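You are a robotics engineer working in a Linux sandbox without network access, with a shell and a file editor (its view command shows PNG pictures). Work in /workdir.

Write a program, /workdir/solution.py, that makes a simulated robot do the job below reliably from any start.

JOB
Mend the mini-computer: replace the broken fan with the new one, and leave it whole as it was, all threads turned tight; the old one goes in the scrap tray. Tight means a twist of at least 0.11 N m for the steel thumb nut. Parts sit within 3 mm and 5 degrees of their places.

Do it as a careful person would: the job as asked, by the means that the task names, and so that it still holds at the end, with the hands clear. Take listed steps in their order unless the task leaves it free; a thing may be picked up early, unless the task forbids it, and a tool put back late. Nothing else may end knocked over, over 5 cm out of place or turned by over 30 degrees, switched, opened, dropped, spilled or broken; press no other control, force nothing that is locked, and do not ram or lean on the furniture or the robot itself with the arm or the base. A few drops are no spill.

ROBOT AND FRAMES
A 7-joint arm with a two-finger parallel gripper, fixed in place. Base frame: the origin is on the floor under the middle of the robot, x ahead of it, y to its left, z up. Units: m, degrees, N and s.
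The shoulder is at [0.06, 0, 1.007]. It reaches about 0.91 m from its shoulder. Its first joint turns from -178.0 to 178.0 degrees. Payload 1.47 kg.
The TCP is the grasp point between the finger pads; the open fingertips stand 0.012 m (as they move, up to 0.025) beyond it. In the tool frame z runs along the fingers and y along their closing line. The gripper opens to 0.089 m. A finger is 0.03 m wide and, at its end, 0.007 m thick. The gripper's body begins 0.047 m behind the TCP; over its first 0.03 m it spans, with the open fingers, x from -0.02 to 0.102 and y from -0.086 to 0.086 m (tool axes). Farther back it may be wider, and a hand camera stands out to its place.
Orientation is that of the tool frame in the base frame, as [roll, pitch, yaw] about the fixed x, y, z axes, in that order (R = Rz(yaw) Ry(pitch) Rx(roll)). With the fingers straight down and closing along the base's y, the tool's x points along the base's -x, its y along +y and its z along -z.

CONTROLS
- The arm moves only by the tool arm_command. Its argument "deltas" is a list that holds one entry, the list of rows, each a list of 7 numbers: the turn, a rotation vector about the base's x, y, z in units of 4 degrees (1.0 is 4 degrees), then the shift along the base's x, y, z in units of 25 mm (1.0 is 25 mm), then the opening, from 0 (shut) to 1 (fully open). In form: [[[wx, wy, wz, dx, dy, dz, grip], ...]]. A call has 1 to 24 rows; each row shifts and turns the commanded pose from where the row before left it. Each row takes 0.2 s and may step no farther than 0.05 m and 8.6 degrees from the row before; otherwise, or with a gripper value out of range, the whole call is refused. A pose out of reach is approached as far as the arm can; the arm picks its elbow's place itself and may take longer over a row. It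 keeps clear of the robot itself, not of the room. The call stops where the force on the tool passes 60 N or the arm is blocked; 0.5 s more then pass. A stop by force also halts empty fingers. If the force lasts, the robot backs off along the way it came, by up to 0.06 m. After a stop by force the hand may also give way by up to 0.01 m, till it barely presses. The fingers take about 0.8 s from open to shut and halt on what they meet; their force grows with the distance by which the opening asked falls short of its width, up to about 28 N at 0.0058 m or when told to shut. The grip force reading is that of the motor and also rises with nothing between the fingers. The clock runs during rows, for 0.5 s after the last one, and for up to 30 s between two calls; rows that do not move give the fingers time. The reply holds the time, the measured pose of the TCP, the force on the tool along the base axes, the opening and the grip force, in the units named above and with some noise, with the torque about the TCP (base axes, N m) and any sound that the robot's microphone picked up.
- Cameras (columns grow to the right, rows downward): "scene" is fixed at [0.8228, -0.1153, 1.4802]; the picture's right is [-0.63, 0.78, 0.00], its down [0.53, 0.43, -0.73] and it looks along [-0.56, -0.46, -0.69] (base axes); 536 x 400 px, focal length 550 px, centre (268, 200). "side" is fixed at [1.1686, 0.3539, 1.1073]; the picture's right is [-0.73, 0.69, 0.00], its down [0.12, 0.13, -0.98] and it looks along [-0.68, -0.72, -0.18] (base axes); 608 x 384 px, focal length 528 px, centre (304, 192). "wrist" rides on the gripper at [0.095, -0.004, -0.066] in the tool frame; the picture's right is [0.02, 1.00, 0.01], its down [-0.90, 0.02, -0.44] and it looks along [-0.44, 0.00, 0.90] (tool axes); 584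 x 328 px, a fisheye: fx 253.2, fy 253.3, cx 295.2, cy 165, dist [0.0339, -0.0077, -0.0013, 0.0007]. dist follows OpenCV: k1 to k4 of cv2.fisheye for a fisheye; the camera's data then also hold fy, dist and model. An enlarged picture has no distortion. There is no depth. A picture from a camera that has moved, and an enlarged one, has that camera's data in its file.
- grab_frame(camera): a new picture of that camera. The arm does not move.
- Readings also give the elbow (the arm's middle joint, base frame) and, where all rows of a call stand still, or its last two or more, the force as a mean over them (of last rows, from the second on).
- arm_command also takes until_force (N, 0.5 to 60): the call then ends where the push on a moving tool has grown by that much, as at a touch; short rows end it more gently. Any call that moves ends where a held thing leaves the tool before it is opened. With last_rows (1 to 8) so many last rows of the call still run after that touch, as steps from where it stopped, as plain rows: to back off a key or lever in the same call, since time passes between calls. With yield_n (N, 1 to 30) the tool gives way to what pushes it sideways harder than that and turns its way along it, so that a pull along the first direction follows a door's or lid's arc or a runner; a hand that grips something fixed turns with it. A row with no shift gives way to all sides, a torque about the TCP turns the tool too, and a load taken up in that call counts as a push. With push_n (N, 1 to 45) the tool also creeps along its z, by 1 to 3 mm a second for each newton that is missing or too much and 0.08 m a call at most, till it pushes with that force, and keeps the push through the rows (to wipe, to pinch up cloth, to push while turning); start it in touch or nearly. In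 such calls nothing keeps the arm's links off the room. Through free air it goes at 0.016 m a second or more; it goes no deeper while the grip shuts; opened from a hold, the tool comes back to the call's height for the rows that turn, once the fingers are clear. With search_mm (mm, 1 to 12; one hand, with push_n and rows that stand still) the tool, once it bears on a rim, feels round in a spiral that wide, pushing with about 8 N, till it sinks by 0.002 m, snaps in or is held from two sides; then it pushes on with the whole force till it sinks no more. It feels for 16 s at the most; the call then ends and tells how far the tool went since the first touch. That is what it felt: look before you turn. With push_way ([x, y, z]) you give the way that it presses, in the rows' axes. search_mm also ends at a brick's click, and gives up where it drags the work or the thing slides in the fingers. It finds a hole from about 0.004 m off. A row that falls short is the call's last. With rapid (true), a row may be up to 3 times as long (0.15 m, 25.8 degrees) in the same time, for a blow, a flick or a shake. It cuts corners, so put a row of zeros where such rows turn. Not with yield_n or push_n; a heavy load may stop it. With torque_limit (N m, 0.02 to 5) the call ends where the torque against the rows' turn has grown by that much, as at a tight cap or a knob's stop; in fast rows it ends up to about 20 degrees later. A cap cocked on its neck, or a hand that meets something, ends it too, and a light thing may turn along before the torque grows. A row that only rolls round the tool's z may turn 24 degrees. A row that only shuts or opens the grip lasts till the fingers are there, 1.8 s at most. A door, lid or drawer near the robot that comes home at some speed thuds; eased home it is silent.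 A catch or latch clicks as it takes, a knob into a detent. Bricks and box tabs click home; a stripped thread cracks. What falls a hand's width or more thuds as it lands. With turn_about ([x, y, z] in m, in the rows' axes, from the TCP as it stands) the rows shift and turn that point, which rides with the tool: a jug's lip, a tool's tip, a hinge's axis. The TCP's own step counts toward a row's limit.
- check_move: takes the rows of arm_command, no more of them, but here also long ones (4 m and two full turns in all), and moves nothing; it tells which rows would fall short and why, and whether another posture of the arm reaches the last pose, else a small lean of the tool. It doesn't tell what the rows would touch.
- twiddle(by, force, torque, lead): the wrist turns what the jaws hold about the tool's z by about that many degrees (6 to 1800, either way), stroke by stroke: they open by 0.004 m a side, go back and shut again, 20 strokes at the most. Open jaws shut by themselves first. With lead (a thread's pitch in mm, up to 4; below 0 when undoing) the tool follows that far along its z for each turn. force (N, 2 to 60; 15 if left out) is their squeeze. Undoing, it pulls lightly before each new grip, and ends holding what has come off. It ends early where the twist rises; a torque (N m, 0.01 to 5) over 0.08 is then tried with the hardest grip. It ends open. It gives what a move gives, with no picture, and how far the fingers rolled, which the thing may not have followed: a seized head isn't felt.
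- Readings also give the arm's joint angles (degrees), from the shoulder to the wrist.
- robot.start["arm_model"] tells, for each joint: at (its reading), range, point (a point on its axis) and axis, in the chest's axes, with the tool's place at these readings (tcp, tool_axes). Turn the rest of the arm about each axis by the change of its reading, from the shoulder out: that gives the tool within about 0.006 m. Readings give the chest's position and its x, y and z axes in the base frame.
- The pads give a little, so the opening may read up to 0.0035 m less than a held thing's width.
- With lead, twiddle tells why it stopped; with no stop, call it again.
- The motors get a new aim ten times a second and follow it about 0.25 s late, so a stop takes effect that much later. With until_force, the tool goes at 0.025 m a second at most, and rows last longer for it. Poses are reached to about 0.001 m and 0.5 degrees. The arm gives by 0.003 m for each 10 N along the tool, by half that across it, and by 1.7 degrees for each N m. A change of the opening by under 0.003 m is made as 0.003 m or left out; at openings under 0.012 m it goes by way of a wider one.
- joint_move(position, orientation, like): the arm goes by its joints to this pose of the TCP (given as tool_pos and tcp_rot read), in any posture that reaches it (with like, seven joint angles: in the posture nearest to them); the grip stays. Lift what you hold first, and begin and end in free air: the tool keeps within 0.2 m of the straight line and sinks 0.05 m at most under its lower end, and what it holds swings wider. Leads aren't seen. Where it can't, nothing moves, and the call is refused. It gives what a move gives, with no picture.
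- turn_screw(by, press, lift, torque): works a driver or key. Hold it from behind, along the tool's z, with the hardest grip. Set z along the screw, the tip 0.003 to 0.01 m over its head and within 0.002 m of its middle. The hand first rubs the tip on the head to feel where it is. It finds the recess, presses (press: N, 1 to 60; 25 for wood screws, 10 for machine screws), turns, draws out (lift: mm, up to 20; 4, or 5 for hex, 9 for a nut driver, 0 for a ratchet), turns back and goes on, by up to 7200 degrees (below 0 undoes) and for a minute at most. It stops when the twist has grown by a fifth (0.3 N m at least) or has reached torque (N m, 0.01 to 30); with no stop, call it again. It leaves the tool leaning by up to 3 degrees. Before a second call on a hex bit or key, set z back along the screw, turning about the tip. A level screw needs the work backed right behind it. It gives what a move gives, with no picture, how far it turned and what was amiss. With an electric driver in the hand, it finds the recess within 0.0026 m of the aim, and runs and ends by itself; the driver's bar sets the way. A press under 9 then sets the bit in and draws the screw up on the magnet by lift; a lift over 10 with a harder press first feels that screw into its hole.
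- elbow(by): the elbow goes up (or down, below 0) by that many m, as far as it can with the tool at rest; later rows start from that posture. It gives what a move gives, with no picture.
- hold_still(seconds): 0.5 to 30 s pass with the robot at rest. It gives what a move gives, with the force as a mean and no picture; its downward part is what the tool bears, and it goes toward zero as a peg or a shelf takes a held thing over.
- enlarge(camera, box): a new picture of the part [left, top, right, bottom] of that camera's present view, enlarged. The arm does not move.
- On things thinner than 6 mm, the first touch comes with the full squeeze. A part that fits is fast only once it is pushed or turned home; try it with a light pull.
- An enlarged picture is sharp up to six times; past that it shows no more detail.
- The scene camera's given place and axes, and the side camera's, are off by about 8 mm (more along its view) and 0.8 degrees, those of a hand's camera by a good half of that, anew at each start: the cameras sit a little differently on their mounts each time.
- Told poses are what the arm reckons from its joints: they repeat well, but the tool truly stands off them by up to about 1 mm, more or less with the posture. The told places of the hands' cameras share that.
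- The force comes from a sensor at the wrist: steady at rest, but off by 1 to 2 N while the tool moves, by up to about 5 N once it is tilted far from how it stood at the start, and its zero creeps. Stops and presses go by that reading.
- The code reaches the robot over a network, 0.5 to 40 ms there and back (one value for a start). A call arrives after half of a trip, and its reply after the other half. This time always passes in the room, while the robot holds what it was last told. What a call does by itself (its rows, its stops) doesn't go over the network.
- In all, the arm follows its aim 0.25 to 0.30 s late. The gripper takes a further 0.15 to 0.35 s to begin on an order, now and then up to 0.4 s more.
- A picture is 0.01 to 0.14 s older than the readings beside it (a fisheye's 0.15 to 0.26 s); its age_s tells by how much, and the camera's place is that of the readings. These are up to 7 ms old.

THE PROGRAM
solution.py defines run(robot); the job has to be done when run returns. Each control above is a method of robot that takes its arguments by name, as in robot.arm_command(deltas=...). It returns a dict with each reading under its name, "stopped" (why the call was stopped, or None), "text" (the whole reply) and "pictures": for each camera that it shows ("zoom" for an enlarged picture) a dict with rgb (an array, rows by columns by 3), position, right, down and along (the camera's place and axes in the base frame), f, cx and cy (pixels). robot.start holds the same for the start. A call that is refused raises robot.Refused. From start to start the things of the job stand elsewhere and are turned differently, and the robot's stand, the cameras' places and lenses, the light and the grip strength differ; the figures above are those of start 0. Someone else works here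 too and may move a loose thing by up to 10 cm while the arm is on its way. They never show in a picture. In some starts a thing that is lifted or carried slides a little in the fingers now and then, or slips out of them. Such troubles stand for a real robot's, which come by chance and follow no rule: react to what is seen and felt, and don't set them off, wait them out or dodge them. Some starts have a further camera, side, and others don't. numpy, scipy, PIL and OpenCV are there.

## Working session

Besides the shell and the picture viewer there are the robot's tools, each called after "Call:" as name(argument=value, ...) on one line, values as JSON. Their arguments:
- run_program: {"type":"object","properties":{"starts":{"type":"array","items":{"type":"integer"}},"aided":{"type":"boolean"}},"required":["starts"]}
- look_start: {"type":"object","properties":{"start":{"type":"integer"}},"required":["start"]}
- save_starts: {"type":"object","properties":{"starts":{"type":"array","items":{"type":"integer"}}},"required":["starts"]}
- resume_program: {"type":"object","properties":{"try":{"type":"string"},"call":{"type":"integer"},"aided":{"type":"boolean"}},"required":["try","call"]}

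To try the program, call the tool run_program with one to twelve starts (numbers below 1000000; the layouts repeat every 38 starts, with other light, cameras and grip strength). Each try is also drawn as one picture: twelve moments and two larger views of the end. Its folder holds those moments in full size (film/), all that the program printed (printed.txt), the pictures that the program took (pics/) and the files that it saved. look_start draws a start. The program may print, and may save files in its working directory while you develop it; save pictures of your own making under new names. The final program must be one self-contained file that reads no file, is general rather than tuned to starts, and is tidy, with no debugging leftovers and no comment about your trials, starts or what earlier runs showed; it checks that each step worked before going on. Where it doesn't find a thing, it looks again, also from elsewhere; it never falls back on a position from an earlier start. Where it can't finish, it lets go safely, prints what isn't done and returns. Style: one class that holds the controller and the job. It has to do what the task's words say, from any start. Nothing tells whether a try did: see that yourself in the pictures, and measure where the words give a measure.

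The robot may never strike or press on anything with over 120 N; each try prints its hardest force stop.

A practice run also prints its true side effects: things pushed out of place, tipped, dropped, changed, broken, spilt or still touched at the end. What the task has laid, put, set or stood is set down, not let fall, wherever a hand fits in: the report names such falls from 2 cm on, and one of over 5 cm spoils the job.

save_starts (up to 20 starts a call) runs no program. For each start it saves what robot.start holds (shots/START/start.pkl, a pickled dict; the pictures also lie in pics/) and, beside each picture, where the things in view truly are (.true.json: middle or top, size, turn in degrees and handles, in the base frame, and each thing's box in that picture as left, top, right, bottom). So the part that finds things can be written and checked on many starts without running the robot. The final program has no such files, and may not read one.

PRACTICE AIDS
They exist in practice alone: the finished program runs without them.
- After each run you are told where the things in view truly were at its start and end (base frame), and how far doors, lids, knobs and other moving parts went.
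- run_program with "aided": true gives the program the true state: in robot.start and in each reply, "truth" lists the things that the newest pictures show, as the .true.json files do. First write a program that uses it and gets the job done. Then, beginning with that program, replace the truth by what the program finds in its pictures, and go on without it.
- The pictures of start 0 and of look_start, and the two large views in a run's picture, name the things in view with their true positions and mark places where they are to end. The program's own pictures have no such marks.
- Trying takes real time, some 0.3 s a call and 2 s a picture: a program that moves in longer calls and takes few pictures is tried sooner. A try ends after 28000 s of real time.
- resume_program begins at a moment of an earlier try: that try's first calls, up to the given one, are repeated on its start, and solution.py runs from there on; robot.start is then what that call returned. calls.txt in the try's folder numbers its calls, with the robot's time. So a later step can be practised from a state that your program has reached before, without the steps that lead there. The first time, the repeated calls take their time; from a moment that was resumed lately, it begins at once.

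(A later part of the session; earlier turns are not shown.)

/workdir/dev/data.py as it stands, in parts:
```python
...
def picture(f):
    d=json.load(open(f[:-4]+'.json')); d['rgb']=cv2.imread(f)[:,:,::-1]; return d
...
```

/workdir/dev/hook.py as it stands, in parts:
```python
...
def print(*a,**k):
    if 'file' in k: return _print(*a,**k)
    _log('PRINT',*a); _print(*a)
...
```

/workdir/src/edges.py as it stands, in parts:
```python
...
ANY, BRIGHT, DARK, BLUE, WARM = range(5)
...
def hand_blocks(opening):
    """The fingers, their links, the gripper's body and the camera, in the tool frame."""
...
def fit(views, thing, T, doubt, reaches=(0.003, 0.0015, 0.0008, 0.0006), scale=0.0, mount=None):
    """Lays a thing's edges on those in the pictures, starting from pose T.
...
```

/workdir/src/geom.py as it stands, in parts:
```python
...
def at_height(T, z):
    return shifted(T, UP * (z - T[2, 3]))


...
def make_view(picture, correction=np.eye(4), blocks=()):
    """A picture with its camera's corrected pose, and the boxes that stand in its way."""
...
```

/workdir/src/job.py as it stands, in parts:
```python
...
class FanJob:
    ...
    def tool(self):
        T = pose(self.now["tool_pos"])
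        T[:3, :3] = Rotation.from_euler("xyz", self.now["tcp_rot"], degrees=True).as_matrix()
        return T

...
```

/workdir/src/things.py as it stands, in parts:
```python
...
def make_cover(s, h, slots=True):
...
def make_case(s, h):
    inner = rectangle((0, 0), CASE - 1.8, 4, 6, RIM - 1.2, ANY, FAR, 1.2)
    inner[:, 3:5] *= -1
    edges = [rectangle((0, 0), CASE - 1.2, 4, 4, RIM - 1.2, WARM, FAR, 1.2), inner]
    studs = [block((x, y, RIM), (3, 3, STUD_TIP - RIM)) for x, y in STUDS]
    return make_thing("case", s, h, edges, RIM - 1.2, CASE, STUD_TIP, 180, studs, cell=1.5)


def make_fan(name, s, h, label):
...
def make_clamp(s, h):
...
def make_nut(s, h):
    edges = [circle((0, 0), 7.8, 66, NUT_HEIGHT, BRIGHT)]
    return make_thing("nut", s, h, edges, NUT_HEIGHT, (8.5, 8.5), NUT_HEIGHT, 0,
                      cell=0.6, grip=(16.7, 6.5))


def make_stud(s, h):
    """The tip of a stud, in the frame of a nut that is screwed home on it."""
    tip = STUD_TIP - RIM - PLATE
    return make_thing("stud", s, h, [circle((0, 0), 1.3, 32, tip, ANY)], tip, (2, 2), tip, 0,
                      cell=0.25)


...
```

```bash
cd /workdir
cat >> dev/data.py <<'E'
def run_data(run,s):
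    d=f'/workdir/runs/{run}_start{s}'; D=pickle.load(open(d+'/dev.pkl','rb')); info={v['n']:v for v in D['views']}
    files={int(os.path.basename(f).split('_')[0]):f for f in glob.glob(d+'/pics/*.png') if 'scene' not in f and 'side' not in f}
    order=dict(zip(sorted(info),sorted(k for k in files if k>0)))
    def view(n,T=None,blocks=None):
        v=make_view(picture(files[order[n]])); v.told=v.T; v.T=info[n]['T'] if T is None else T; v.tool=info[n]['tool']; v.n=n; v.truth=info[n]['truth']; v.file=files[order[n]]
        v.blocks=[v.tool@b for b in hand_blocks(info[n]['w'])] if blocks is None else blocks; return v
    D['view']=view; return D
def model(name,mm):
    s,h=mm[0]*1000,mm[2]*1000
    return {'cover':lambda:make_cover(s,h),'case':lambda:make_case(s,h),'clamp':lambda:make_clamp(s,h),'nut':lambda:make_nut(s,h),'stud':lambda:make_stud(s,h),'new fan':lambda:make_fan('new fan',s,h,BLUE),'broken fan':lambda:make_fan('broken fan',s,h,BRIGHT)}[name]()
E
cat > /tmp/a.py <<'E'
exec(open('/workdir/dev/data.py').read())
for s in (0,1):
    D=run_data('013',s); table=D['plan0'][2]
    for name in ('cover','new fan','broken fan','clamp','nut','case'):
      out=[]
      for f in D['fits']:
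        if f['name']!=name or f['mm'] is None or f['by'] not in('measure','centre_on'): continue
        h=f['mm'][2]; th=model(name,f['mm']); vs=[D['view'](*v) for v in f['views']]
        lev=min([0,22,37,55,58] if name=='nut' else [0,22,37,55],key=lambda l:abs(table+l*h-f['T'][2,3]))
        if name=='nut' and lev==55: lev=58
        r=fit(vs,th,at_height(f['T'],table+lev*h),np.array([.005,.005,0,0,0,3]),(.002,.001,.0006),0.05)
        out.append('%d:%+.1f'%(lev,(r.scale-1)*100))
      print(s,name,*out)
E
python /tmp/a.py
```

```text
0 cover 55:-0.1 55:-0.0 55:-0.1 0:-0.1 55:-0.2 55:-0.1 55:-0.2
0 new fan 0:-0.1 0:-0.1 0:+0.6 0:+0.2 22:-0.1
0 broken fan 22:-0.2
0 clamp 37:-0.8 0:-0.6 37:-1.1
0 nut 58:-1.3 58:-1.5 58:-2.4 58:-2.3 0:-2.4 0:-2.2
0 case 0:+0.2 0:+0.1 0:+0.3 0:+0.3 0:+0.3 0:+0.0 0:+0.1 0:+0.2 0:+0.0 0:+0.2 0:+0.2 0:+0.2 0:+0.1 0:+0.1 0:+0.1
1 cover 55:+0.1 55:+0.2 55:+0.0 0:-0.1 55:+0.1 55:+0.1 55:-0.0
1 new fan 0:-0.1 0:-0.2 22:-0.1
1 broken fan 22:-0.5
1 clamp 37:-1.1 0:-0.5 37:-0.9
1 nut 58:-2.1 58:-2.9 58:-2.3 58:-2.5 0:-2.6 0:-2.8
1 case 0:+0.3 0:+0.3 0:+0.4 0:+0.3 0:+0.4 0:+0.5 0:+0.5 0:+0.5 0:+0.7 0:+0.3 0:+0.3
```

```bash
cd /workdir && cat dev/build.sh && wc -l src/*.py dev/hook.py && cat src/geom.py src/scene0.py
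```

```text
cd /workdir; cat src/geom.py src/scene0.py src/edges.py src/things.py src/job.py > solution.py
[ "$1" = final ] || cat dev/hook.py >> solution.py
python -c "import ast;ast.parse(open('solution.py').read())"; wc -l solution.py
  220 src/edges.py
  119 src/geom.py
  768 src/job.py
   42 src/scene0.py
  108 src/things.py
   86 dev/hook.py
 1343 total
"""Replaces the fan of a mini-computer: nuts, cover, clamp and fan come off and go back on."""
from functools import lru_cache
from types import SimpleNamespace

import cv2
import numpy as np
from scipy import ndimage
from scipy.spatial.transform import Rotation

FULL_OPENING = 0.089
UP = np.array([0.0, 0.0, 1.0])


# ---------------------------------------------------------------- poses (4 x 4 matrices)

def pose(position=(0, 0, 0), yaw=0.0):
    T = np.eye(4)
    T[:3, :3] = Rotation.from_euler("z", yaw, degrees=True).as_matrix()
    T[:3, 3] = position
    return T


def twist(vector):
    """The pose for a shift (m) and a rotation vector (rad)."""
    T = np.eye(4)
    T[:3, :3] = cv2.Rodrigues(np.array(vector[3:6], float))[0]
    T[:3, 3] = vector[:3]
    return T


def turned(axis, degrees):
    return twist([0, 0, 0, *(np.radians(degrees) * np.asarray(axis, float))])


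def hand_pose(position, yaw, lean=0.0):
    """Fingers down, the camera's side towards yaw; lean swings the fingertips that way too."""
    return pose(position, yaw) @ turned((0, -1, 0), lean) @ np.diag([1.0, -1.0, -1.0, 1.0])


def shifted(T, shift):
    T = T.copy()
    T[:3, 3] += shift
    return T


def at_height(T, z):
    return shifted(T, UP * (z - T[2, 3]))


def apply(T, points):
    return np.asarray(points, float) @ T[:3, :3].T + T[:3, 3]


def inverse(T):
    return np.linalg.inv(T)


def yaw_of(T):
    return np.degrees(np.arctan2(T[1, 0], T[0, 0]))


def tilt_of(T):
    return np.degrees(np.arccos(np.clip(T[2, 2], -1, 1)))


def rotation_between(A, B):
    """The rotation vector (degrees, base axes) that turns pose A into pose B."""
    return Rotation.from_matrix(B[:3, :3] @ A[:3, :3].T).as_rotvec(degrees=True)


def wrap(angle, period=360.0):
    return (angle + period / 2) % period - period / 2


def heading(yaw):
    return np.array([np.cos(np.radians(yaw)), np.sin(np.radians(yaw)), 0.0])


def box_corners(half_x, half_y, heights):
    return np.array([[i * half_x, j * half_y, z] for z in heights
                     for i, j in ((1, 1), (-1, 1), (-1, -1), (1, -1))])


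def tip_length(opening):
    """How far the fingertips stand beyond the TCP: they swing on 55 mm links."""
    across = 0.0355 - (FULL_OPENING - opening) / 2
    return np.sqrt(0.055 ** 2 - across ** 2) - 0.030


# ---------------------------------------------------------------- cameras

def make_view(picture, correction=np.eye(4), blocks=()):
    """A picture with its camera's corrected pose, and the boxes that stand in its way."""
    told = pose(picture["position"])
    axes = np.array([picture["right"], picture["down"], picture["along"]], float).T
    told[:3, :3] = Rotation.from_matrix(axes).as_matrix()
    return SimpleNamespace(
        rgb=np.ascontiguousarray(picture["rgb"], np.uint8), smooth={},
        T=told @ correction, blocks=list(blocks),
        f=np.array([picture["f"], picture.get("fy", picture["f"])], float),
        centre=np.array([picture["cx"], picture["cy"]], float) - 0.5,
        dist=picture["dist"] if picture.get("model") == "fisheye" else None)


def project(view, points, T=None):
    T = view.T if T is None else T
    q = (np.asarray(points, float) - T[:3, 3]) @ T[:3, :3]
    if view.dist is None:
        return q[..., :2] / np.maximum(q[..., 2:], 1e-4) * view.f + view.centre
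    radius = np.maximum(np.linalg.norm(q[..., :2], axis=-1, keepdims=True), 1e-9)
    angle = np.arctan2(radius, q[..., 2:])
    bent = angle * np.polyval([*view.dist[::-1], 1.0], angle ** 2)
    return q[..., :2] / radius * bent * view.f + view.centre


def on_plane(view, pixel, z):
    """Where the ray through a pixel of an undistorted picture meets the height z."""
    ray = view.T[:3, :3] @ np.append((np.asarray(pixel) - view.centre) / view.f, 1.0)
    return view.T[:3, 3] + ray * (z - view.T[2, 3]) / ray[2]


# ---------------------------------------------------------------- colours

def chroma(rgb):
    """Two colour coordinates that light and shade leave alone: green over red, blue over green."""
    log = np.log(rgb.astype(np.float32) + 8.0)
    return np.stack([log[..., 1] - log[..., 0], log[..., 2] - log[..., 1]], axis=-1)


def largest(mask):
    count, labels, stats, _ = cv2.connectedComponentsWithStats(mask.astype(np.uint8))
    return labels == 1 + np.argmax(stats[1:, 4]) if count > 1 else mask > 0


def mat_colour(rgb):
    """The colour of the green work mat: that of the largest green patch."""
    rgb = cv2.GaussianBlur(rgb, (0, 0), 1.5)
    c = chroma(rgb)
    green = (c[..., 0] > 0.14) & (c[..., 1] < 0.12) & (c[..., 0] - c[..., 1] > 0.2)
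    patch = largest(ndimage.binary_opening(green, iterations=3))
    return np.median(rgb[patch], axis=0) if patch.sum() > 500 else None


def mat_mask(rgb, colour):
    own = chroma(colour)
    return np.linalg.norm(chroma(rgb) - own, axis=-1) < 0.45 * np.linalg.norm(own)


def dark_spot(view):
    """The pixel in the middle of the biggest dark thing on the mat."""
    colour = mat_colour(view.rgb)
    if colour is None:
        return None
    rgb = cv2.GaussianBlur(view.rgb, (0, 0), 1.0)
    mat = mat_mask(rgb, colour)
    outline = cv2.findNonZero(largest(ndimage.binary_opening(mat, iterations=2)).astype(np.uint8))
    inside = cv2.fillConvexPoly(np.zeros(mat.shape, np.uint8), cv2.convexHull(outline), 1) > 0
    dark = inside & ~mat & (rgb.max(axis=2) < 0.95 * colour.max())
    dark = ndimage.binary_fill_holes(ndimage.binary_opening(dark, iterations=2))
    depth = ndimage.distance_transform_edt(dark)
    return np.unravel_index(np.argmax(depth), depth.shape)[::-1] if depth.max() > 10 else None
```

```bash
cd /workdir && cat src/edges.py src/things.py
```

```text
# ---------------------------------------------------------------- edge models
# A shape has a row for each sample of its edges: point, outward normal, cue, side, rounding.
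# The cue tells how the inside differs from the outside. With side NEAR or FAR the sample
# counts only where the wall under it is turned towards the camera, or away from it.

ANY, BRIGHT, DARK, BLUE, WARM = range(5)
CUES = np.array([[0, 0, 0], [-1, -1, -1], [1, 1, 1], [0, 3, -3], [-3, 3, 0]], np.float32) / 3
NEAR, FAR = 1, -1


def edge(points, normals, z, cue, side=0, rounding=0.0):
    rest = np.tile([0.0, cue, side, rounding], (len(points), 1))
    return np.column_stack([points, np.full(len(points), z), normals, rest])


def circle(centre, radius, count, *how):
    angles = (np.arange(count) + 0.5) * 2 * np.pi / count
    normals = np.column_stack([np.cos(angles), np.sin(angles)])
    return edge(np.asarray(centre) + radius * normals, normals, *how)


def rectangle(centre, half, corner, step, *how):
    """The four sides of a rectangle, short of its corners."""
    sides = []
    for normal in np.array([[1.0, 0], [0, 1], [-1, 0], [0, -1]]):
        along = np.abs(normal[::-1])
        length = 2 * (along @ half - corner)
        count = max(1, round(length / step))
        spread = ((np.arange(count) + 0.5) / count - 0.5) * length
        points = centre + normal * half + spread[:, None] * along
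        sides.append(edge(points, np.tile(normal, (count, 1)), *how))
    return np.vstack(sides)


def block(centre, half):
    """A box, as the map from the cube of side two."""
    return pose(centre) @ np.diag([*half, 1.0])


def hand_blocks(opening):
    """The fingers, their links, the gripper's body and the camera, in the tool frame."""
    tip = tip_length(opening)
    blocks = [block((0, 0, -0.09), (0.02, opening / 2 + 0.042, 0.043))]
    for side in (1, -1):
        for thickness, back in ((0.008, 0.0), (0.014, 0.015), (0.026, 0.032)):
            centre = (0, side * (opening + thickness) / 2, (tip - back - 0.05) / 2)
            blocks.append(block(centre, (0.016, thickness / 2, (tip - back + 0.05) / 2)))
    return blocks


def hidden(eye, points, blocks):
    """Which of the points lie behind one of the boxes."""
    result = np.zeros(len(points), bool)
    for box in blocks:
        to_cube = inverse(box)
        start = apply(to_cube, eye)
        way = apply(to_cube, points) - start + 1e-12
        a, b = (-1 - start) / way, (1 - start) / way
        enter, leave = np.minimum(a, b).max(axis=1), np.maximum(a, b).min(axis=1)
        result |= (enter < leave) & (enter > 0) & (enter < 0.995)
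    return result


def colours_at(view, pixels, blur):
    blur = round(max(blur, 0.8), 1)
    if blur not in view.smooth:
        view.smooth[blur] = cv2.GaussianBlur(view.rgb.astype(np.float32), (0, 0), blur)
    return cv2.remap(view.smooth[blur], pixels.astype(np.float32), None, cv2.INTER_LINEAR,
                     borderMode=cv2.BORDER_REPLICATE)


def in_picture(view, pixels):
    return np.all((pixels > 3) & (pixels < np.array(view.rgb.shape[1::-1]) - 4), axis=-1)


def in_sight(view, thing, T, camera):
    """The edge samples of a thing at pose T that the view can show."""
    points, eye = apply(T, thing.shape[:, :3]), camera[:3, 3]
    facing = np.sum(thing.shape[:, 3:6] @ T[:3, :3].T * (eye - points), axis=1)
    keep = (thing.shape[:, 7] * facing >= 0) & in_picture(view, project(view, points, camera))
    return thing.shape[keep & ~hidden(eye, points, view.blocks + [T @ b for b in thing.raised])]


def find_edges(view, shape, T, camera, reach):
    """Looks along each sample's normal, as far as reach (m), for the edge in the picture."""
    points = apply(T, shape[:, :3])
    pixels = project(view, points, camera)
    outward, along = (project(view, apply(T, shape[:, :3] + 1e-4 * way), camera) - pixels
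                      for way in (shape[:, 3:6], np.cross(UP, shape[:, 3:6])))
    across = along[:, ::-1] * [1, -1] / (np.linalg.norm(along, axis=1, keepdims=True) + 1e-12)
    across *= np.sign(np.sum(across * outward, axis=1, keepdims=True))
    per_metre = view.f[0] / ((points - camera[:3, 3]) @ camera[:3, 2])
    limit = max(2.0, reach * np.median(per_metre))
    steps = np.arange(-np.ceil(limit) - 2, np.ceil(limit) + 3)
    rounded = shape[:, 8] * per_metre
    line = pixels[:, None] + (rounded[:, None] + steps)[..., None] * across[:, None]
    profile = colours_at(view, line, 0.00015 * np.median(per_metre))
    slope = np.linalg.norm(profile[:, 2:] - profile[:, :-2], axis=2)
    change = np.log((profile[:, 4:] + 8) / (profile[:, :-4] + 8))
    cue = shape[:, 6].astype(int)
    contrast = np.where((cue == ANY)[:, None], np.abs(change).max(axis=2),
                        np.einsum("nkc,nc->nk", change, CUES[cue]))
    before, peak, after = slope[:, :-2], slope[:, 1:-1], slope[:, 2:]
    merit = np.sqrt(np.clip(contrast - 0.04, 0, 0.4)) * np.exp(-(steps[2:-2] / limit) ** 2)
    merit *= (peak > before) & (peak >= after)
    best = np.arange(len(shape)), merit.argmax(axis=1)
    bend = np.minimum(before[best] - 2 * peak[best] + after[best], -1e-6)
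    offset = steps[2:-2][best[1]] + np.clip(0.5 * (before[best] - after[best]) / bend, -0.5, 0.5)
    found = merit[best] > 0
    return SimpleNamespace(points=shape[found, :3], across=across[found], limit=limit,
                           pixels=(pixels + offset[:, None] * across)[found],
                           close=np.maximum(0.9, 0.0003 * per_metre[found]))


def fit(views, thing, T, doubt, reaches=(0.003, 0.0015, 0.0008, 0.0006), scale=0.0, mount=None):
    """Lays a thing's edges on those in the pictures, starting from pose T.

    doubt tells how far T may be off along and about the thing's axes (m, degrees); scale and
    mount tell the same of its size and of the camera's pose. Zero keeps a value as it is.
    The quality is the share of the edges in sight that were found where they belong.
    """
    units = np.array([1, 1, 1, *np.radians([1, 1, 1])])
    spread = np.array([*(doubt * units), scale, *(np.zeros(6) if mount is None else mount * units)])
    free = np.flatnonzero(spread)
    values = np.zeros(len(free))

    def unpack(values):
        x = np.zeros(13)
        x[free] = values * spread[free]
        return T @ twist(x[:6]), 1 + x[6], twist(x[7:])

    def placed(values):
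        where, size, change = unpack(values)
        return where @ np.diag([size, size, 1, 1]), change

    def misses(values, marks):
        where, change = placed(values)
        return np.concatenate([
            np.sum((project(view, apply(where, m.points), view.T @ change) - m.pixels) * m.across, 1)
            for view, m in marks])

    quality = count = 0
    for reach in reaches:
        where, change = placed(values)
        sights = [(view, in_sight(view, thing, where, view.T @ change)) for view in views]
        marks = [(view, find_edges(view, shape, where, view.T @ change, reach))
                 for view, shape in sights if len(shape)]
        count, sizes = sum(len(shape) for _, shape in sights), [len(m.points) for _, m in marks]
        if sum(sizes) < 12:
            quality = 0
            break
        limit = np.repeat([m.limit for _, m in marks], sizes)
        trust = np.repeat([60 / max(size, 50) for size in sizes], sizes)
        for share in (0.6, 0.3, 0.2):
            miss = misses(values, marks)
            slopes = np.column_stack([(misses(values + 1e-3 * step, marks) - miss) / 1e-3
                                      for step in np.eye(len(free))])
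            weighted = slopes.T * trust / (1 + (miss / (share * limit)) ** 2)
            values = values - np.linalg.solve(weighted @ slopes + np.eye(len(free)),
                                              weighted @ miss + values)
        close = np.concatenate([m.close for _, m in marks])
        quality = np.sum(np.abs(misses(values, marks)) < close) / count
    where, size, change = unpack(values)
    return SimpleNamespace(T=where, scale=size, mount=change, quality=quality,
                           seen=count / len(views) / len(thing.shape))


def plan_grid(centre, count, cell):
    """Level points around a centre; the first index runs along x, the second along y."""
    x, y = np.mgrid[-count:count + 1, -count:count + 1] * cell
    return np.stack([x, y, 0 * x], axis=-1) + centre


def search(view, thing, T, radius, turns, scales=(1.0,), keep=1):
    """The level poses within radius of T at which the picture best shows the thing's top face."""
    face = thing.shape[np.abs(thing.shape[:, 2] - thing.face) < 0.001]
    face = face[face[:, 7] != NEAR]
    face = face[np.linspace(0, len(face) - 1, min(len(face), 150)).astype(int)]
    centre = T[:3, 3] + UP * thing.face
    pixel = np.linalg.norm(centre - view.T[:3, 3]) / view.f[0]
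    cell = max(thing.cell, 0.7 * pixel)
    inner = int(radius / cell) + 1
    rim = int(np.linalg.norm(face[:, :2], axis=1).max() * max(scales) / cell) + 2
    grid = plan_grid(centre, inner + rim, cell)
    pixels = project(view, grid)
    plan = np.log(colours_at(view, pixels, 0.5 * cell / pixel) + 8)
    gx, gy = (g * in_picture(view, pixels)[..., None] for g in np.gradient(plan, axis=(0, 1)))

    @lru_cache(maxsize=None)
    def response(cue, sector):
        c, s = heading(sector * 22.5)[:2].astype(np.float32)
        across, along = gx * c + gy * s, gy * c - gx * s
        if cue == ANY:
            value = np.abs(across).max(axis=2) - np.abs(along).max(axis=2)
        else:
            value = across @ CUES[cue] - np.abs(along @ CUES[cue])
        value = np.clip((value - 0.01) / 0.05, 0, 1)
        return 0.3 * value + 0.7 * cv2.dilate(value, np.ones((3, 3), np.uint8))

    size = 2 * inner + 1
    choices = [(yaw_of(T) + turn, scale) for turn in turns for scale in scales]
    best, which = np.zeros((size, size), np.float32), np.zeros((size, size), int)
    for index, (yaw, scale) in enumerate(choices):
        corners = np.rint(apply(pose(yaw=yaw), face[:, :3])[:, :2] * scale / cell).astype(int) + rim
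        sectors = np.rint((np.degrees(np.arctan2(face[:, 4], face[:, 3])) + yaw) / 22.5) % 16
        total = np.zeros_like(best)
        for (i, j), cue, sector in zip(corners, face[:, 6].astype(int), sectors):
            total += response(cue, sector)[i:i + size, j:j + size]
        which[total > best] = index
        best = np.maximum(best, total)
    results = []
    for _ in range(keep):
        i, j = np.unravel_index(best.argmax(), best.shape)
        yaw, scale = choices[which[i, j]]
        results.append(SimpleNamespace(T=pose(grid[i + rim, j + rim] - UP * thing.face, yaw),
                                       scale=scale, score=best[i, j] / len(face)))
        best[max(0, i - rim):i + rim, max(0, j - rim):j + rim] = 0
    return results


# ---------------------------------------------------------------- the things of the job
# Sizes are given in mm for a computer of standard size; s and h scale them in plan and in
# height. A thing's frame lies in the middle of its underside, with x along its length.

CASE, COVER, FAN, CLAMP = (np.array(half) for half in ((90, 75), (90, 75), (30, 30), (56, 8)))
RIM, PLATE, FAN_SEAT, FAN_HEIGHT, STUD_TIP, NUT_HEIGHT = 55, 3, 22, 15, 63.3, 19
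STUDS = np.array([[74.5, 59.5], [-74.5, -59.5]])


def make_thing(name, s, h, edges, face, half, top, period, raised=(), cell=1.0, grip=(0, 0)):
    """grip: how wide the thing is between the fingers, and how high their tips then stand."""
    mm = np.array([s, s, h]) / 1000
    shape = np.vstack(edges)
    shape[:, :3] *= mm
    shape[:, 8] /= 1000
    raised = [np.diag([*mm, 1]) @ box for box in raised]
    body = np.diag([*mm, 1]) @ block((0, 0, face / 2), (*half, face / 2))
    return SimpleNamespace(
        name=name, shape=shape, face=face * mm[2], half=np.array(half) * mm[0], top=top * mm[2],
        period=period, raised=raised, blocks=raised + [body], cell=cell / 1000,
        width=grip[0] * mm[0], tips=grip[1] * mm[2], T=None)


def make_cover(s, h, slots=True):
    edges = [rectangle((0, 0), COVER, 2, 5, PLATE, ANY, FAR),
             rectangle((0, 0), COVER, 2, 10, PLATE, BRIGHT, NEAR)]
    if slots:
        edges += [rectangle((6.4 * i, 29.75 * j), (1.45, 12.75), 1, 8, PLATE, DARK)
                  for i in range(-8, 9) for j in (1, -1)]
    return make_thing("cover", s, h, edges, PLATE, COVER, 24, 180, [block((0, 0, 13), (29, 6, 12))],
                      cell=1.2 if slots else 2.5, grip=(10, 6.5))


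def make_case(s, h):
    inner = rectangle((0, 0), CASE - 1.8, 4, 6, RIM - 1.2, ANY, FAR, 1.2)
    inner[:, 3:5] *= -1
    edges = [rectangle((0, 0), CASE - 1.2, 4, 4, RIM - 1.2, WARM, FAR, 1.2), inner]
    studs = [block((x, y, RIM), (3, 3, STUD_TIP - RIM)) for x, y in STUDS]
    return make_thing("case", s, h, edges, RIM - 1.2, CASE, STUD_TIP, 180, studs, cell=1.5)


def make_fan(name, s, h, label):
    edges = [rectangle((0, 0), FAN, 4, 3, FAN_HEIGHT, ANY, FAR),
             rectangle((0, 0), FAN, 4, 3, FAN_HEIGHT, BRIGHT, NEAR),
             circle((0, 0), 28.3, 48, FAN_HEIGHT, DARK),
             circle((0, 0), 9, 48, FAN_HEIGHT - 0.4, label)]
    edges += [circle(corner[:2], 2.15, 8, FAN_HEIGHT, DARK) for corner in box_corners(25, 25, [0])]
    return make_thing(name, s, h, edges, FAN_HEIGHT, FAN, FAN_HEIGHT, 90, grip=(60, 3.5))


def make_clamp(s, h):
    edges = [rectangle((0, 0), CLAMP, 1, 2, PLATE, BLUE, FAR),
             rectangle((0, 0), CLAMP, 1, 2, 0, BLUE, NEAR)]
    for x in (48, -48):
        hole = np.vstack([circle((x, 0), 3.1, 20, PLATE, ANY, FAR),
                          circle((x, 0), 3.1, 20, PLATE, BRIGHT, NEAR)])
        hole[:, 3:5] *= -1
        edges.append(hole)
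    return make_thing("clamp", s, h, edges, PLATE, CLAMP, 15.5, 180,
                      [block((0, 0, 9), (14, 6, 6.5))], grip=(12, 5))


def make_nut(s, h):
    edges = [circle((0, 0), 7.8, 66, NUT_HEIGHT, BRIGHT)]
    return make_thing("nut", s, h, edges, NUT_HEIGHT, (8.5, 8.5), NUT_HEIGHT, 0,
                      cell=0.6, grip=(16.7, 6.5))


def make_stud(s, h):
    """The tip of a stud, in the frame of a nut that is screwed home on it."""
    tip = STUD_TIP - RIM - PLATE
    return make_thing("stud", s, h, [circle((0, 0), 1.3, 32, tip, ANY)], tip, (2, 2), tip, 0,
                      cell=0.25)


def make_tray(s):
    edges = [rectangle((0, 0), (62, 62), 12, 3, 23, WARM, FAR, 1.0)]
    return make_thing("scrap tray", s, 1, edges, 23, (62, 62), 28, 90, cell=2.0)


def around(thing, T, margin):
    return apply(T, box_corners(*(thing.half + margin), [0, thing.face]))


def measure(view, thing):
    """Renews a resting thing's pose from a view; tells whether it was found near the old one."""
    step = np.degrees(1.5 * thing.cell / np.hypot(*thing.half))
    turns = np.arange(-6, 7) * step if thing.period else [0]
    guess = search(view, thing, thing.T, 0.015, turns)[0]
    result = fit([view], thing, guess.T, RESTING * [1, 1, 1, 1, 1, thing.period > 0])
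    if result.quality >= SURE and result.seen > 0.2:
        thing.T = result.T
        return True
    return False


def fit_cover(views, T, scale, mount=None):
    """Fits the cover at the height of T, its size too: first by its outline, then by its slots."""
    change = np.eye(4)
    for slots, reaches in ((False, (0.012, 0.008, 0.004, 0.002)), (True, (0.0015, 0.001, 0.0006))):
        result = fit(views, make_cover(scale, 1, slots), T, RESTING * [2, 2, 0, 0, 0, 1],
                     reaches[0 if mount is not None else -2:], 0.05, mount)
        T, scale, change = result.T, scale * result.scale, change @ result.mount
        for view in views:
            view.T = view.T @ result.mount
    return SimpleNamespace(T=T, scale=scale, mount=change, quality=result.quality)
```

```bash
cd /workdir && sed -n 1,380p src/job.py
```

```text
# ---------------------------------------------------------------- the controller and the job

RESTING = np.array([0.005, 0.005, 0.0005, 0, 0, 5])         # how far a pose may be off, for fit()
UNKNOWN = np.array([0.005, 0.005, 0.005, 5, 5, 5])
GRIPPED = np.array([0.004, 0.0005, 0.002, 0.3, 3, 0.5])
MOUNT = np.array([0.005, 0.005, 0.005, 0.5, 0.5, 0.5])
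TRIES = 2
SURE = 0.6                  # the share of a thing's edges that has to be found
MAP_CELL, MAP_COUNT = 0.004, 130
LEAD = 0.00075 / 360        # a nut's travel for each degree
TIGHT = 0.11                # N m
TRIAL_SHIFTS = np.array([[0, 0], [0, 0], [1, 0], [-1, 0], [0, 1], [0, -1]]) * 0.0008


class FanJob:
    """A step that is disturbed raises InterruptedError, and is then begun anew."""

    def __init__(self, robot):
        self.robot, self.now = robot, robot.start
        self.aim, self.opening = self.tool, FULL_OPENING
        joints = np.array(self.now["arm_model"]["point"]) + self.now["chest position"]
        self.shoulder, self.wrist = joints[1], apply(inverse(self.tool), joints[5])
        self.arm_length = np.linalg.norm(np.diff(joints[[1, 3, 5]], axis=0), axis=1).sum()
        self.wide = make_view(self.now["pictures"]["wrist"])
        self.mount, self.correction = inverse(self.tool) @ self.wide.T, np.eye(4)
        self.held = self.in_hand = self.table = self.plan = None
        self.things = []

    # ------------------------------------------------------------ moving

    @property
    def tool(self):
        T = pose(self.now["tool_pos"])
        T[:3, :3] = Rotation.from_euler("xyz", self.now["tcp_rot"], degrees=True).as_matrix()
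        return T

    @property
    def force(self):
        return np.array(self.now.get("mean force", self.now["contact_force"]))

    def bearing(self, point):
        return np.degrees(np.arctan2(point[1] - self.shoulder[1], point[0] - self.shoulder[0]))

    def roll(self, T):
        """How far the hand is turned from facing away from the robot."""
        return wrap(yaw_of(T) - self.bearing(T[:3, 3]))

    def stretch(self, T):
        """How far a pose of the tool lies beyond the arm's easy reach."""
        x, y, z = apply(inverse(T), self.shoulder)
        span = np.hypot(np.hypot(x, y) - np.hypot(*self.wrist[:2]), z - self.wrist[2])
        return max(0.0, span - self.arm_length + 0.025)

    def within_reach(self, T):
        return shifted(T, -1.2 * self.stretch(T) * heading(self.bearing(T[:3, 3])))

    def follow(self, poses, **options):
        """One row for each pose. Tells whether a limit among the options ended the move."""
        for first in range(0, len(poses), 24):
            part = poses[first:first + 24]
            rows = [[*(rotation_between(a, b) / 4), *((b - a)[:3, 3] / 0.025),
                     self.opening / FULL_OPENING] for a, b in zip([self.aim] + part, part)]
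            self.now = self.robot.arm_command(deltas=[np.round(rows, 7).tolist()], **options)
            self.aim, stop = part[-1], self.now["stopped"]
            if stop and "until_force" in options and "asked" in stop:
                self.aim = at_height(self.aim, self.tool[2, 3])
                return True
            if stop or "out of reach" in self.now["text"]:
                self.aim = self.tool
                if stop and "torque_limit" in options and ("torque" in stop or "twist" in stop):
                    return True
                raise InterruptedError(stop or "a pose is out of reach")
        return False

    def move(self, T, step=0.035, hold=0, **options):
        """Along a straight line; the hand turns by the way that keeps its camera off the robot."""
        ends = self.aim, T
        yaws = [self.bearing(end[:3, 3]) + self.roll(end) for end in ends]
        leans = [pose(yaw=-yaw) @ shifted(end, -end[:3, 3]) for yaw, end in zip(yaws, ends)]
        tilt, swing, shift = rotation_between(*leans), yaws[1] - yaws[0], (T - self.aim)[:3, 3]
        count = int(max(np.linalg.norm(shift) / step, (np.linalg.norm(tilt) + abs(swing)) / 8)) + 1
        poses = [pose(self.aim[:3, 3] + k * shift, yaws[0] + k * swing) @ turned(tilt, k) @ leans[0]
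                 for k in np.arange(1, count + 1) / count]
        return self.follow(poses + poses[-1:] * hold, **options)

    def rise(self, by, **options):
        return self.move(shifted(self.aim, UP * by), **options)

    def settle(self, T, **options):
        """Goes to T and works off what the joints' friction leaves."""
        self.move(T, hold=2, **options)
        for _ in range(4):
            miss, turn = (self.tool - T)[:3, 3], rotation_between(T, self.tool)
            if np.linalg.norm(miss * [1, 1, 0.4]) < 0.0003 and np.linalg.norm(turn) < 0.25:
                break
            self.aim = pose(T[:3, 3] + 0.6 * miss) @ turned(turn, 0.6) @ shifted(T, -T[:3, 3])
            self.move(T, hold=2)

    def lower(self, z, force=3.0, step=0.001):
        """Sinks to the height z or until the tool bears on something; tells whether it does."""
        while True:
            before = self.tool[2, 3]
            if not self.move(at_height(self.aim, z), step=step, until_force=force):
                return False
            if before - self.tool[2, 3] < 0.0005:
                return True

    def set_opening(self, opening):
        opening = min(opening, FULL_OPENING)
        if opening != self.opening:
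            self.opening = opening
            self.follow([self.aim] * 3)

    # ------------------------------------------------------------ keeping clear

    def cells(self, points):
        index = np.rint((points[..., :2] - self.plan[0, 0, :2]) / MAP_CELL).astype(np.int32)
        return np.clip(index, 0, 2 * MAP_COUNT)

    def heights(self, margin, without=None):
        """A map of how high the known things stand over the table."""
        heights = np.zeros(self.plan.shape[:2], np.float32)
        boxes = [apply(thing.T @ box, box_corners(1, 1, [-1, 1])) for thing in self.things
                 if thing.T is not None and thing is not self.held and thing is not without
                 for box in thing.blocks]
        for corners in sorted(boxes, key=lambda corners: corners[:, 2].max()):
            outline = cv2.convexHull(np.ascontiguousarray(self.cells(corners)[:, ::-1]))
            cv2.fillConvexPoly(heights, outline, float(corners[:, 2].max() - self.table))
        size = 2 * round(margin / MAP_CELL) + 1
        return cv2.dilate(heights, cv2.getStructuringElement(cv2.MORPH_ELLIPSE, (size, size)))

    def hull(self, opening):
        """Points all over the hand and what it holds, in the tool frame."""
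        boxes = hand_blocks(opening) + [block((0.065, 0, -0.07), (0.042, 0.028, 0.023))]
        if self.held:
            boxes.append(self.in_hand @ self.held.blocks[-1])
        cube = np.mgrid[-1:1:9j, -1:1:9j, -1:1:2j].reshape(3, -1).T
        return np.vstack([apply(box, cube) for box in boxes])

    def sunk(self, T, hull, heights):
        """How much higher the tool has to be than at T for the hull to clear the map."""
        points = apply(T, hull)
        i, j = self.cells(points).T
        return np.max(self.table + heights[i, j] - points[:, 2])

    def travel(self, T):
        """Goes to T, or as near over it as is clear, above everything on the way."""
        hull, heights = self.hull(self.now["grip_width"]), self.heights(0.016)
        yaws = [self.bearing(end[:3, 3]) + self.roll(end) for end in (self.aim, T)]
        level = -np.inf
        for k in np.linspace(0, 1, 40):
            frame = pose((1 - k) * self.aim[:3, 3] + k * T[:3, 3], (1 - k) * yaws[0] + k * yaws[1])
            for yaw, end in zip(yaws, (self.aim, T)):
                between = frame @ inverse(pose(end[:3, 3], yaw)) @ end
                level = max(level, between[2, 3] + self.sunk(between, hull, heights) + 0.012)
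        step = 0.02 if self.held else 0.035
        if self.aim[2, 3] < level - 0.002:
            self.move(at_height(self.aim, level), step)
        if T[2, 3] < level:
            self.move(at_height(T, level), step)
        self.move(shifted(T, UP * max(0.0, self.sunk(T, hull, heights) + 0.012)), step, hold=2)

    # ------------------------------------------------------------ looking

    def look(self, points=None):
        """A picture from the hand at rest, enlarged to the points if there are any."""
        for _ in range(5):
            before = self.tool
            self.now = self.robot.hold_still(seconds=0.5)
            if np.allclose(self.tool[:3, 3], before[:3, 3], atol=0.00021) and \
                    np.linalg.norm(rotation_between(before, self.tool)) < 0.18:
                break
        if points is None:
            picture = self.robot.grab_frame(camera="wrist")["pictures"]["wrist"]
        else:
            pixels = project(self.wide, points, self.tool @ self.mount)
            height, middle = self.wide.rgb.shape[0], self.wide.centre[0]
            first, last = np.array([middle - 210, 0]), np.array([middle + 210, height])
            low = np.clip(pixels.min(axis=0), first, last - 80)
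            high = np.clip(pixels.max(axis=0), low + 80, last)
            box = [int(value) for value in (*low, *high)]
            picture = self.robot.enlarge(camera="wrist", box=box)["pictures"]["zoom"]
        view = make_view(picture, self.correction)
        view.tool = view.T @ inverse(self.mount)
        view.blocks = [view.tool @ box for box in hand_blocks(self.now["grip_width"])]
        return view

    def bird_pose(self, point, height):
        """The tool's pose for a look straight down on a point."""
        camera = hand_pose(point + UP * height, self.bearing(point) - 90)
        return self.within_reach(camera @ inverse(self.mount))

    def look_at(self, thing):
        """A picture of a thing from where the open hand is about to take it."""
        self.set_opening(FULL_OPENING)
        above = apply(thing.T, (0, 0, thing.face)) + UP * (0.05 + thing.half[0] / 2)
        yaw = yaw_of(self.grasp(thing) if thing.width else thing.T)
        if abs(self.roll(pose(above, yaw))) > 135:
            yaw = self.bearing(above)
        self.travel(self.within_reach(hand_pose(above, yaw)))
        return self.look(around(thing, thing.T, 0.015))

    def inspect(self, thing):
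        """Measures a thing near where it was last seen; tells whether it is there."""
        return measure(self.look_at(thing), thing)

    def find(self, thing):
        """Looks for a thing from high above, where it was last seen and then all over the mat."""
        last, centre = thing.T, self.plan[MAP_COUNT, MAP_COUNT]
        aside = heading(self.bearing(centre) + 90)
        spots = [centre + k * aside for k in (-0.12, 0.12, 0, -0.3, 0.3)]
        if last is not None:
            spots.insert(0, at_height(last, self.table)[:3, 3])
        turns = np.arange(0, thing.period or 1, np.degrees(0.003 / np.hypot(*thing.half)))
        twins = [other.T[:3, 3] for other in self.things
                 if other.name == thing.name and other is not thing]
        self.set_opening(FULL_OPENING)
        for spot in spots:
            self.travel(self.bird_pose(spot, 0.33))
            view = self.look(spot + box_corners(0.17, 0.17, [0]))
            guesses = [guess for level in thing.levels for guess in search(
                view, thing, pose(spot + UP * level), 0.22, turns, keep=3)
                if all(np.linalg.norm((guess.T[:3, 3] - twin)[:2]) > 0.015 for twin in twins)]
            for guess in sorted(guesses, key=lambda guess: -guess.score)[:3]:
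                if guess.score > 0.55:
                    thing.T = fit([view], thing, guess.T, RESTING).T
                    if last is not None and thing.period:
                        turn = yaw_of(last) - yaw_of(thing.T)
                        thing.T = thing.T @ pose(yaw=turn - wrap(turn, thing.period))
                    if self.inspect(thing):
                        return
                    thing.T = last
        raise InterruptedError(f"the {thing.name} is not to be seen")

    def locate(self, thing):
        if thing.T is None or not self.inspect(thing):
            self.find(thing)

    def check_hold(self, view):
        """Measures how the held thing sits in the fingers."""
        thing, expected = self.held, view.tool @ self.in_hand
        doubt = GRIPPED * ([1] * 6 if thing.period else [1, 1, 0.1, 0, 0, 0])
        best = fit([view], thing, expected, doubt)
        if best.quality < SURE:
            raise InterruptedError(f"the {thing.name} is not to be seen in the fingers")
        self.in_hand = inverse(view.tool) @ best.T
        view.blocks += [best.T @ box for box in thing.blocks]

    # ------------------------------------------------------------ taking and setting down

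    def grip_pose(self, thing, lean):
        """The tool's pose in the frame of a thing that it grips."""
        tips = thing.tips + 0.012 * np.sin(np.radians(lean))
        return hand_pose((0, 0, tips), 0, lean) @ pose((0, 0, -tip_length(thing.width)))

    def grasp(self, thing, goal=None):
        """The best of the tool's poses for taking a thing: clear, in reach and upright."""
        hull, heights = self.hull(thing.width + 0.014), self.heights(0.004, thing)
        inside = heights[tuple(self.cells(thing.T[:3, 3]))] > 0
        options = []
        for turn in np.arange(0, 360, thing.period or 30):
            for lean in range(0, 30, 3):
                grip = self.grip_pose(thing, lean)
                T = thing.T @ pose(yaw=turn) @ grip
                reach = self.stretch(T) + (0 if goal is None else self.stretch(goal @ grip))
                cost = lean + 1500 * reach + 2 * max(0, abs(self.roll(T)) - 125)
                cost += 15 * (turn > 0) if thing.period == 180 else 0.02 * abs(self.roll(T))
                if not inside:
                    cost += 5000 * max(0, self.sunk(T, hull, heights))
                    cost += 500 * max(0, self.sunk(T, hull, self.unknown))
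                options.append((cost, T))
        return min(options, key=lambda option: option[0])[1]

    def close_on(self, thing):
        self.set_opening(0.0)
        if abs(self.now["grip_width"] - thing.width) > 0.0025:
            self.set_opening(max(self.now["grip_width"], thing.width) + 0.01)
            raise InterruptedError(f"the fingers missed the {thing.name}")

    def reach_round(self, thing, T):
        """Brings the fingers down on both sides of a thing."""
        self.set_opening(thing.width + 0.014)
        self.travel(T)
        self.settle(shifted(T, UP * (thing.top - thing.tips + 0.004)), step=0.015)
        if self.lower(T[2, 3], force=5, step=0.002):
            raise InterruptedError(f"something is in the way to the {thing.name}")
        self.settle(T)

    def take_up(self, thing):
        """Notes that the thing now rides with the tool, its x along the fingers' faces."""
        turn = yaw_of(self.tool) - yaw_of(thing.T)
        seen = inverse(self.tool) @ thing.T @ pose(yaw=turn)
        self.held, self.in_hand = thing, shifted(seen, (0, -seen[1, 3], 0))

    def pick(self, thing, goal):
        self.reach_round(thing, self.grasp(thing, goal))
        self.close_on(thing)
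        self.take_up(thing)
        self.rise(0.016, step=0.002)

    def carry(self, goal):
        """Brings the held thing over the goal and returns a picture of both."""
        self.travel(goal @ inverse(self.in_hand))
        points = around(self.held, self.tool @ self.in_hand, 0.012)
        return self.look(np.vstack([points, around(self.held, goal, 0.012)]))

    def lower_onto(self, goal, above):
        """Lowers the held thing till it rests; tells how high over the goal that is."""
        T = goal @ inverse(self.in_hand)
        self.settle(shifted(T, UP * above), step=0.012)
        if not self.lower(T[2, 3] - 0.008):
            raise InterruptedError(f"the {self.held.name} has come to rest on nothing")
        return self.tool[2, 3] - T[2, 3]

    def release(self):
        thing, self.held = self.held, None
        thing.T = self.tool @ self.in_hand
        self.set_opening(thing.width + 0.009)
        self.rise(thing.top - thing.tips + 0.008, step=0.006)
        self.travel(self.aim)

    def parking_place(self, thing, keep_off=None):
        """A pose on the bare mat with room for the thing and the hand, near to where it is."""
        heights = self.heights(0.008, thing)
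        free = self.mat & (heights == 0)
        if keep_off is not None:
            free &= np.any(np.abs(apply(inverse(keep_off), self.plan)[..., :2]) > 1.05, axis=-1)
        room = ndimage.distance_transform_edt(free) * MAP_CELL
        spots = self.plan[::2, ::2][free[::2, ::2]]
        outline = apply(thing.blocks[-1], np.mgrid[-1:1:7j, -1:1:7j, 0:1].reshape(3, -1).T)
        far = np.linalg.norm((spots - self.shoulder)[:, :2], axis=1)
        base = np.linalg.norm((spots - thing.T[:3, 3])[:, :2], axis=1)
        base += 3 * np.maximum(0, far - 0.67) + 3 * np.maximum(0, 0.36 - far) + 9 * (far > 0.74)
        wanted = 0.025 if thing is self.cover else 0.045
        yaws, costs = yaw_of(self.case.T) + np.arange(-120, 61, 15), []
        for yaw in yaws:
            i, j = self.cells(spots[:, None] + apply(pose(yaw=yaw), outline)).T
            cramped = np.maximum(0, 1 - room[i, j] / wanted)
            costs.append(base + 0.6 * cramped.max(axis=0) ** 2 + 2 * cramped.mean(axis=0)
                         + 5 * np.any(heights[i, j] > 0, axis=0)
                         + 0.0005 * abs(yaw - yaw_of(self.case.T)))
        costs = np.array(costs)
        hull, grip = self.hull(thing.width + 0.014), self.grip_pose(thing, 0)
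        for index in np.argsort(costs, axis=None)[:3000]:
            turn, spot = np.unravel_index(index, costs.shape)
            T = pose(spots[spot], yaws[turn])
            if self.sunk(T @ grip, hull, np.maximum(heights, self.unknown)) < 0 and \
                    abs(self.roll(T)) < 120 and self.stretch(T @ self.grip_pose(thing, 15)) == 0:
                return T
        raise InterruptedError(f"there is no room for the {thing.name}")

    def put_aside(self, thing):
        if self.held is not thing:
            self.locate(thing)
            if thing.T[2, 3] < self.table + 0.004:
                return
        for_cover = None
        if not thing.period:
            for_cover = self.parking_place(self.cover) @ self.cover.blocks[-1]
        goal = self.parking_place(thing, for_cover)
        if self.held is not thing:
            self.pick(thing, goal)
        self.check_hold(self.carry(goal))
        if self.lower_onto(goal, 0.006) > 0.003:
            self.mat &= np.linalg.norm(self.plan - goal[:3, 3], axis=-1) > 0.03
            raise InterruptedError(f"something lies where the {thing.name} was to go")
        self.release()

    # ------------------------------------------------------------ getting to know the place

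    def find_computer(self):
        """Finds the cover from two places high above it; returns its pose and its scale."""
        level = self.robot.start["tool_pos"][2] - 0.25
        scene = make_view(self.robot.grab_frame(camera="scene")["pictures"]["scene"])
        pixel = dark_spot(scene)
        guess = on_plane(scene, scene.centre if pixel is None else pixel, level)
        aside = heading(self.bearing(guess) + 90)
        for spot in (guess + k * aside for k in (0, 0.2, -0.2, 0.4, -0.4)):
```

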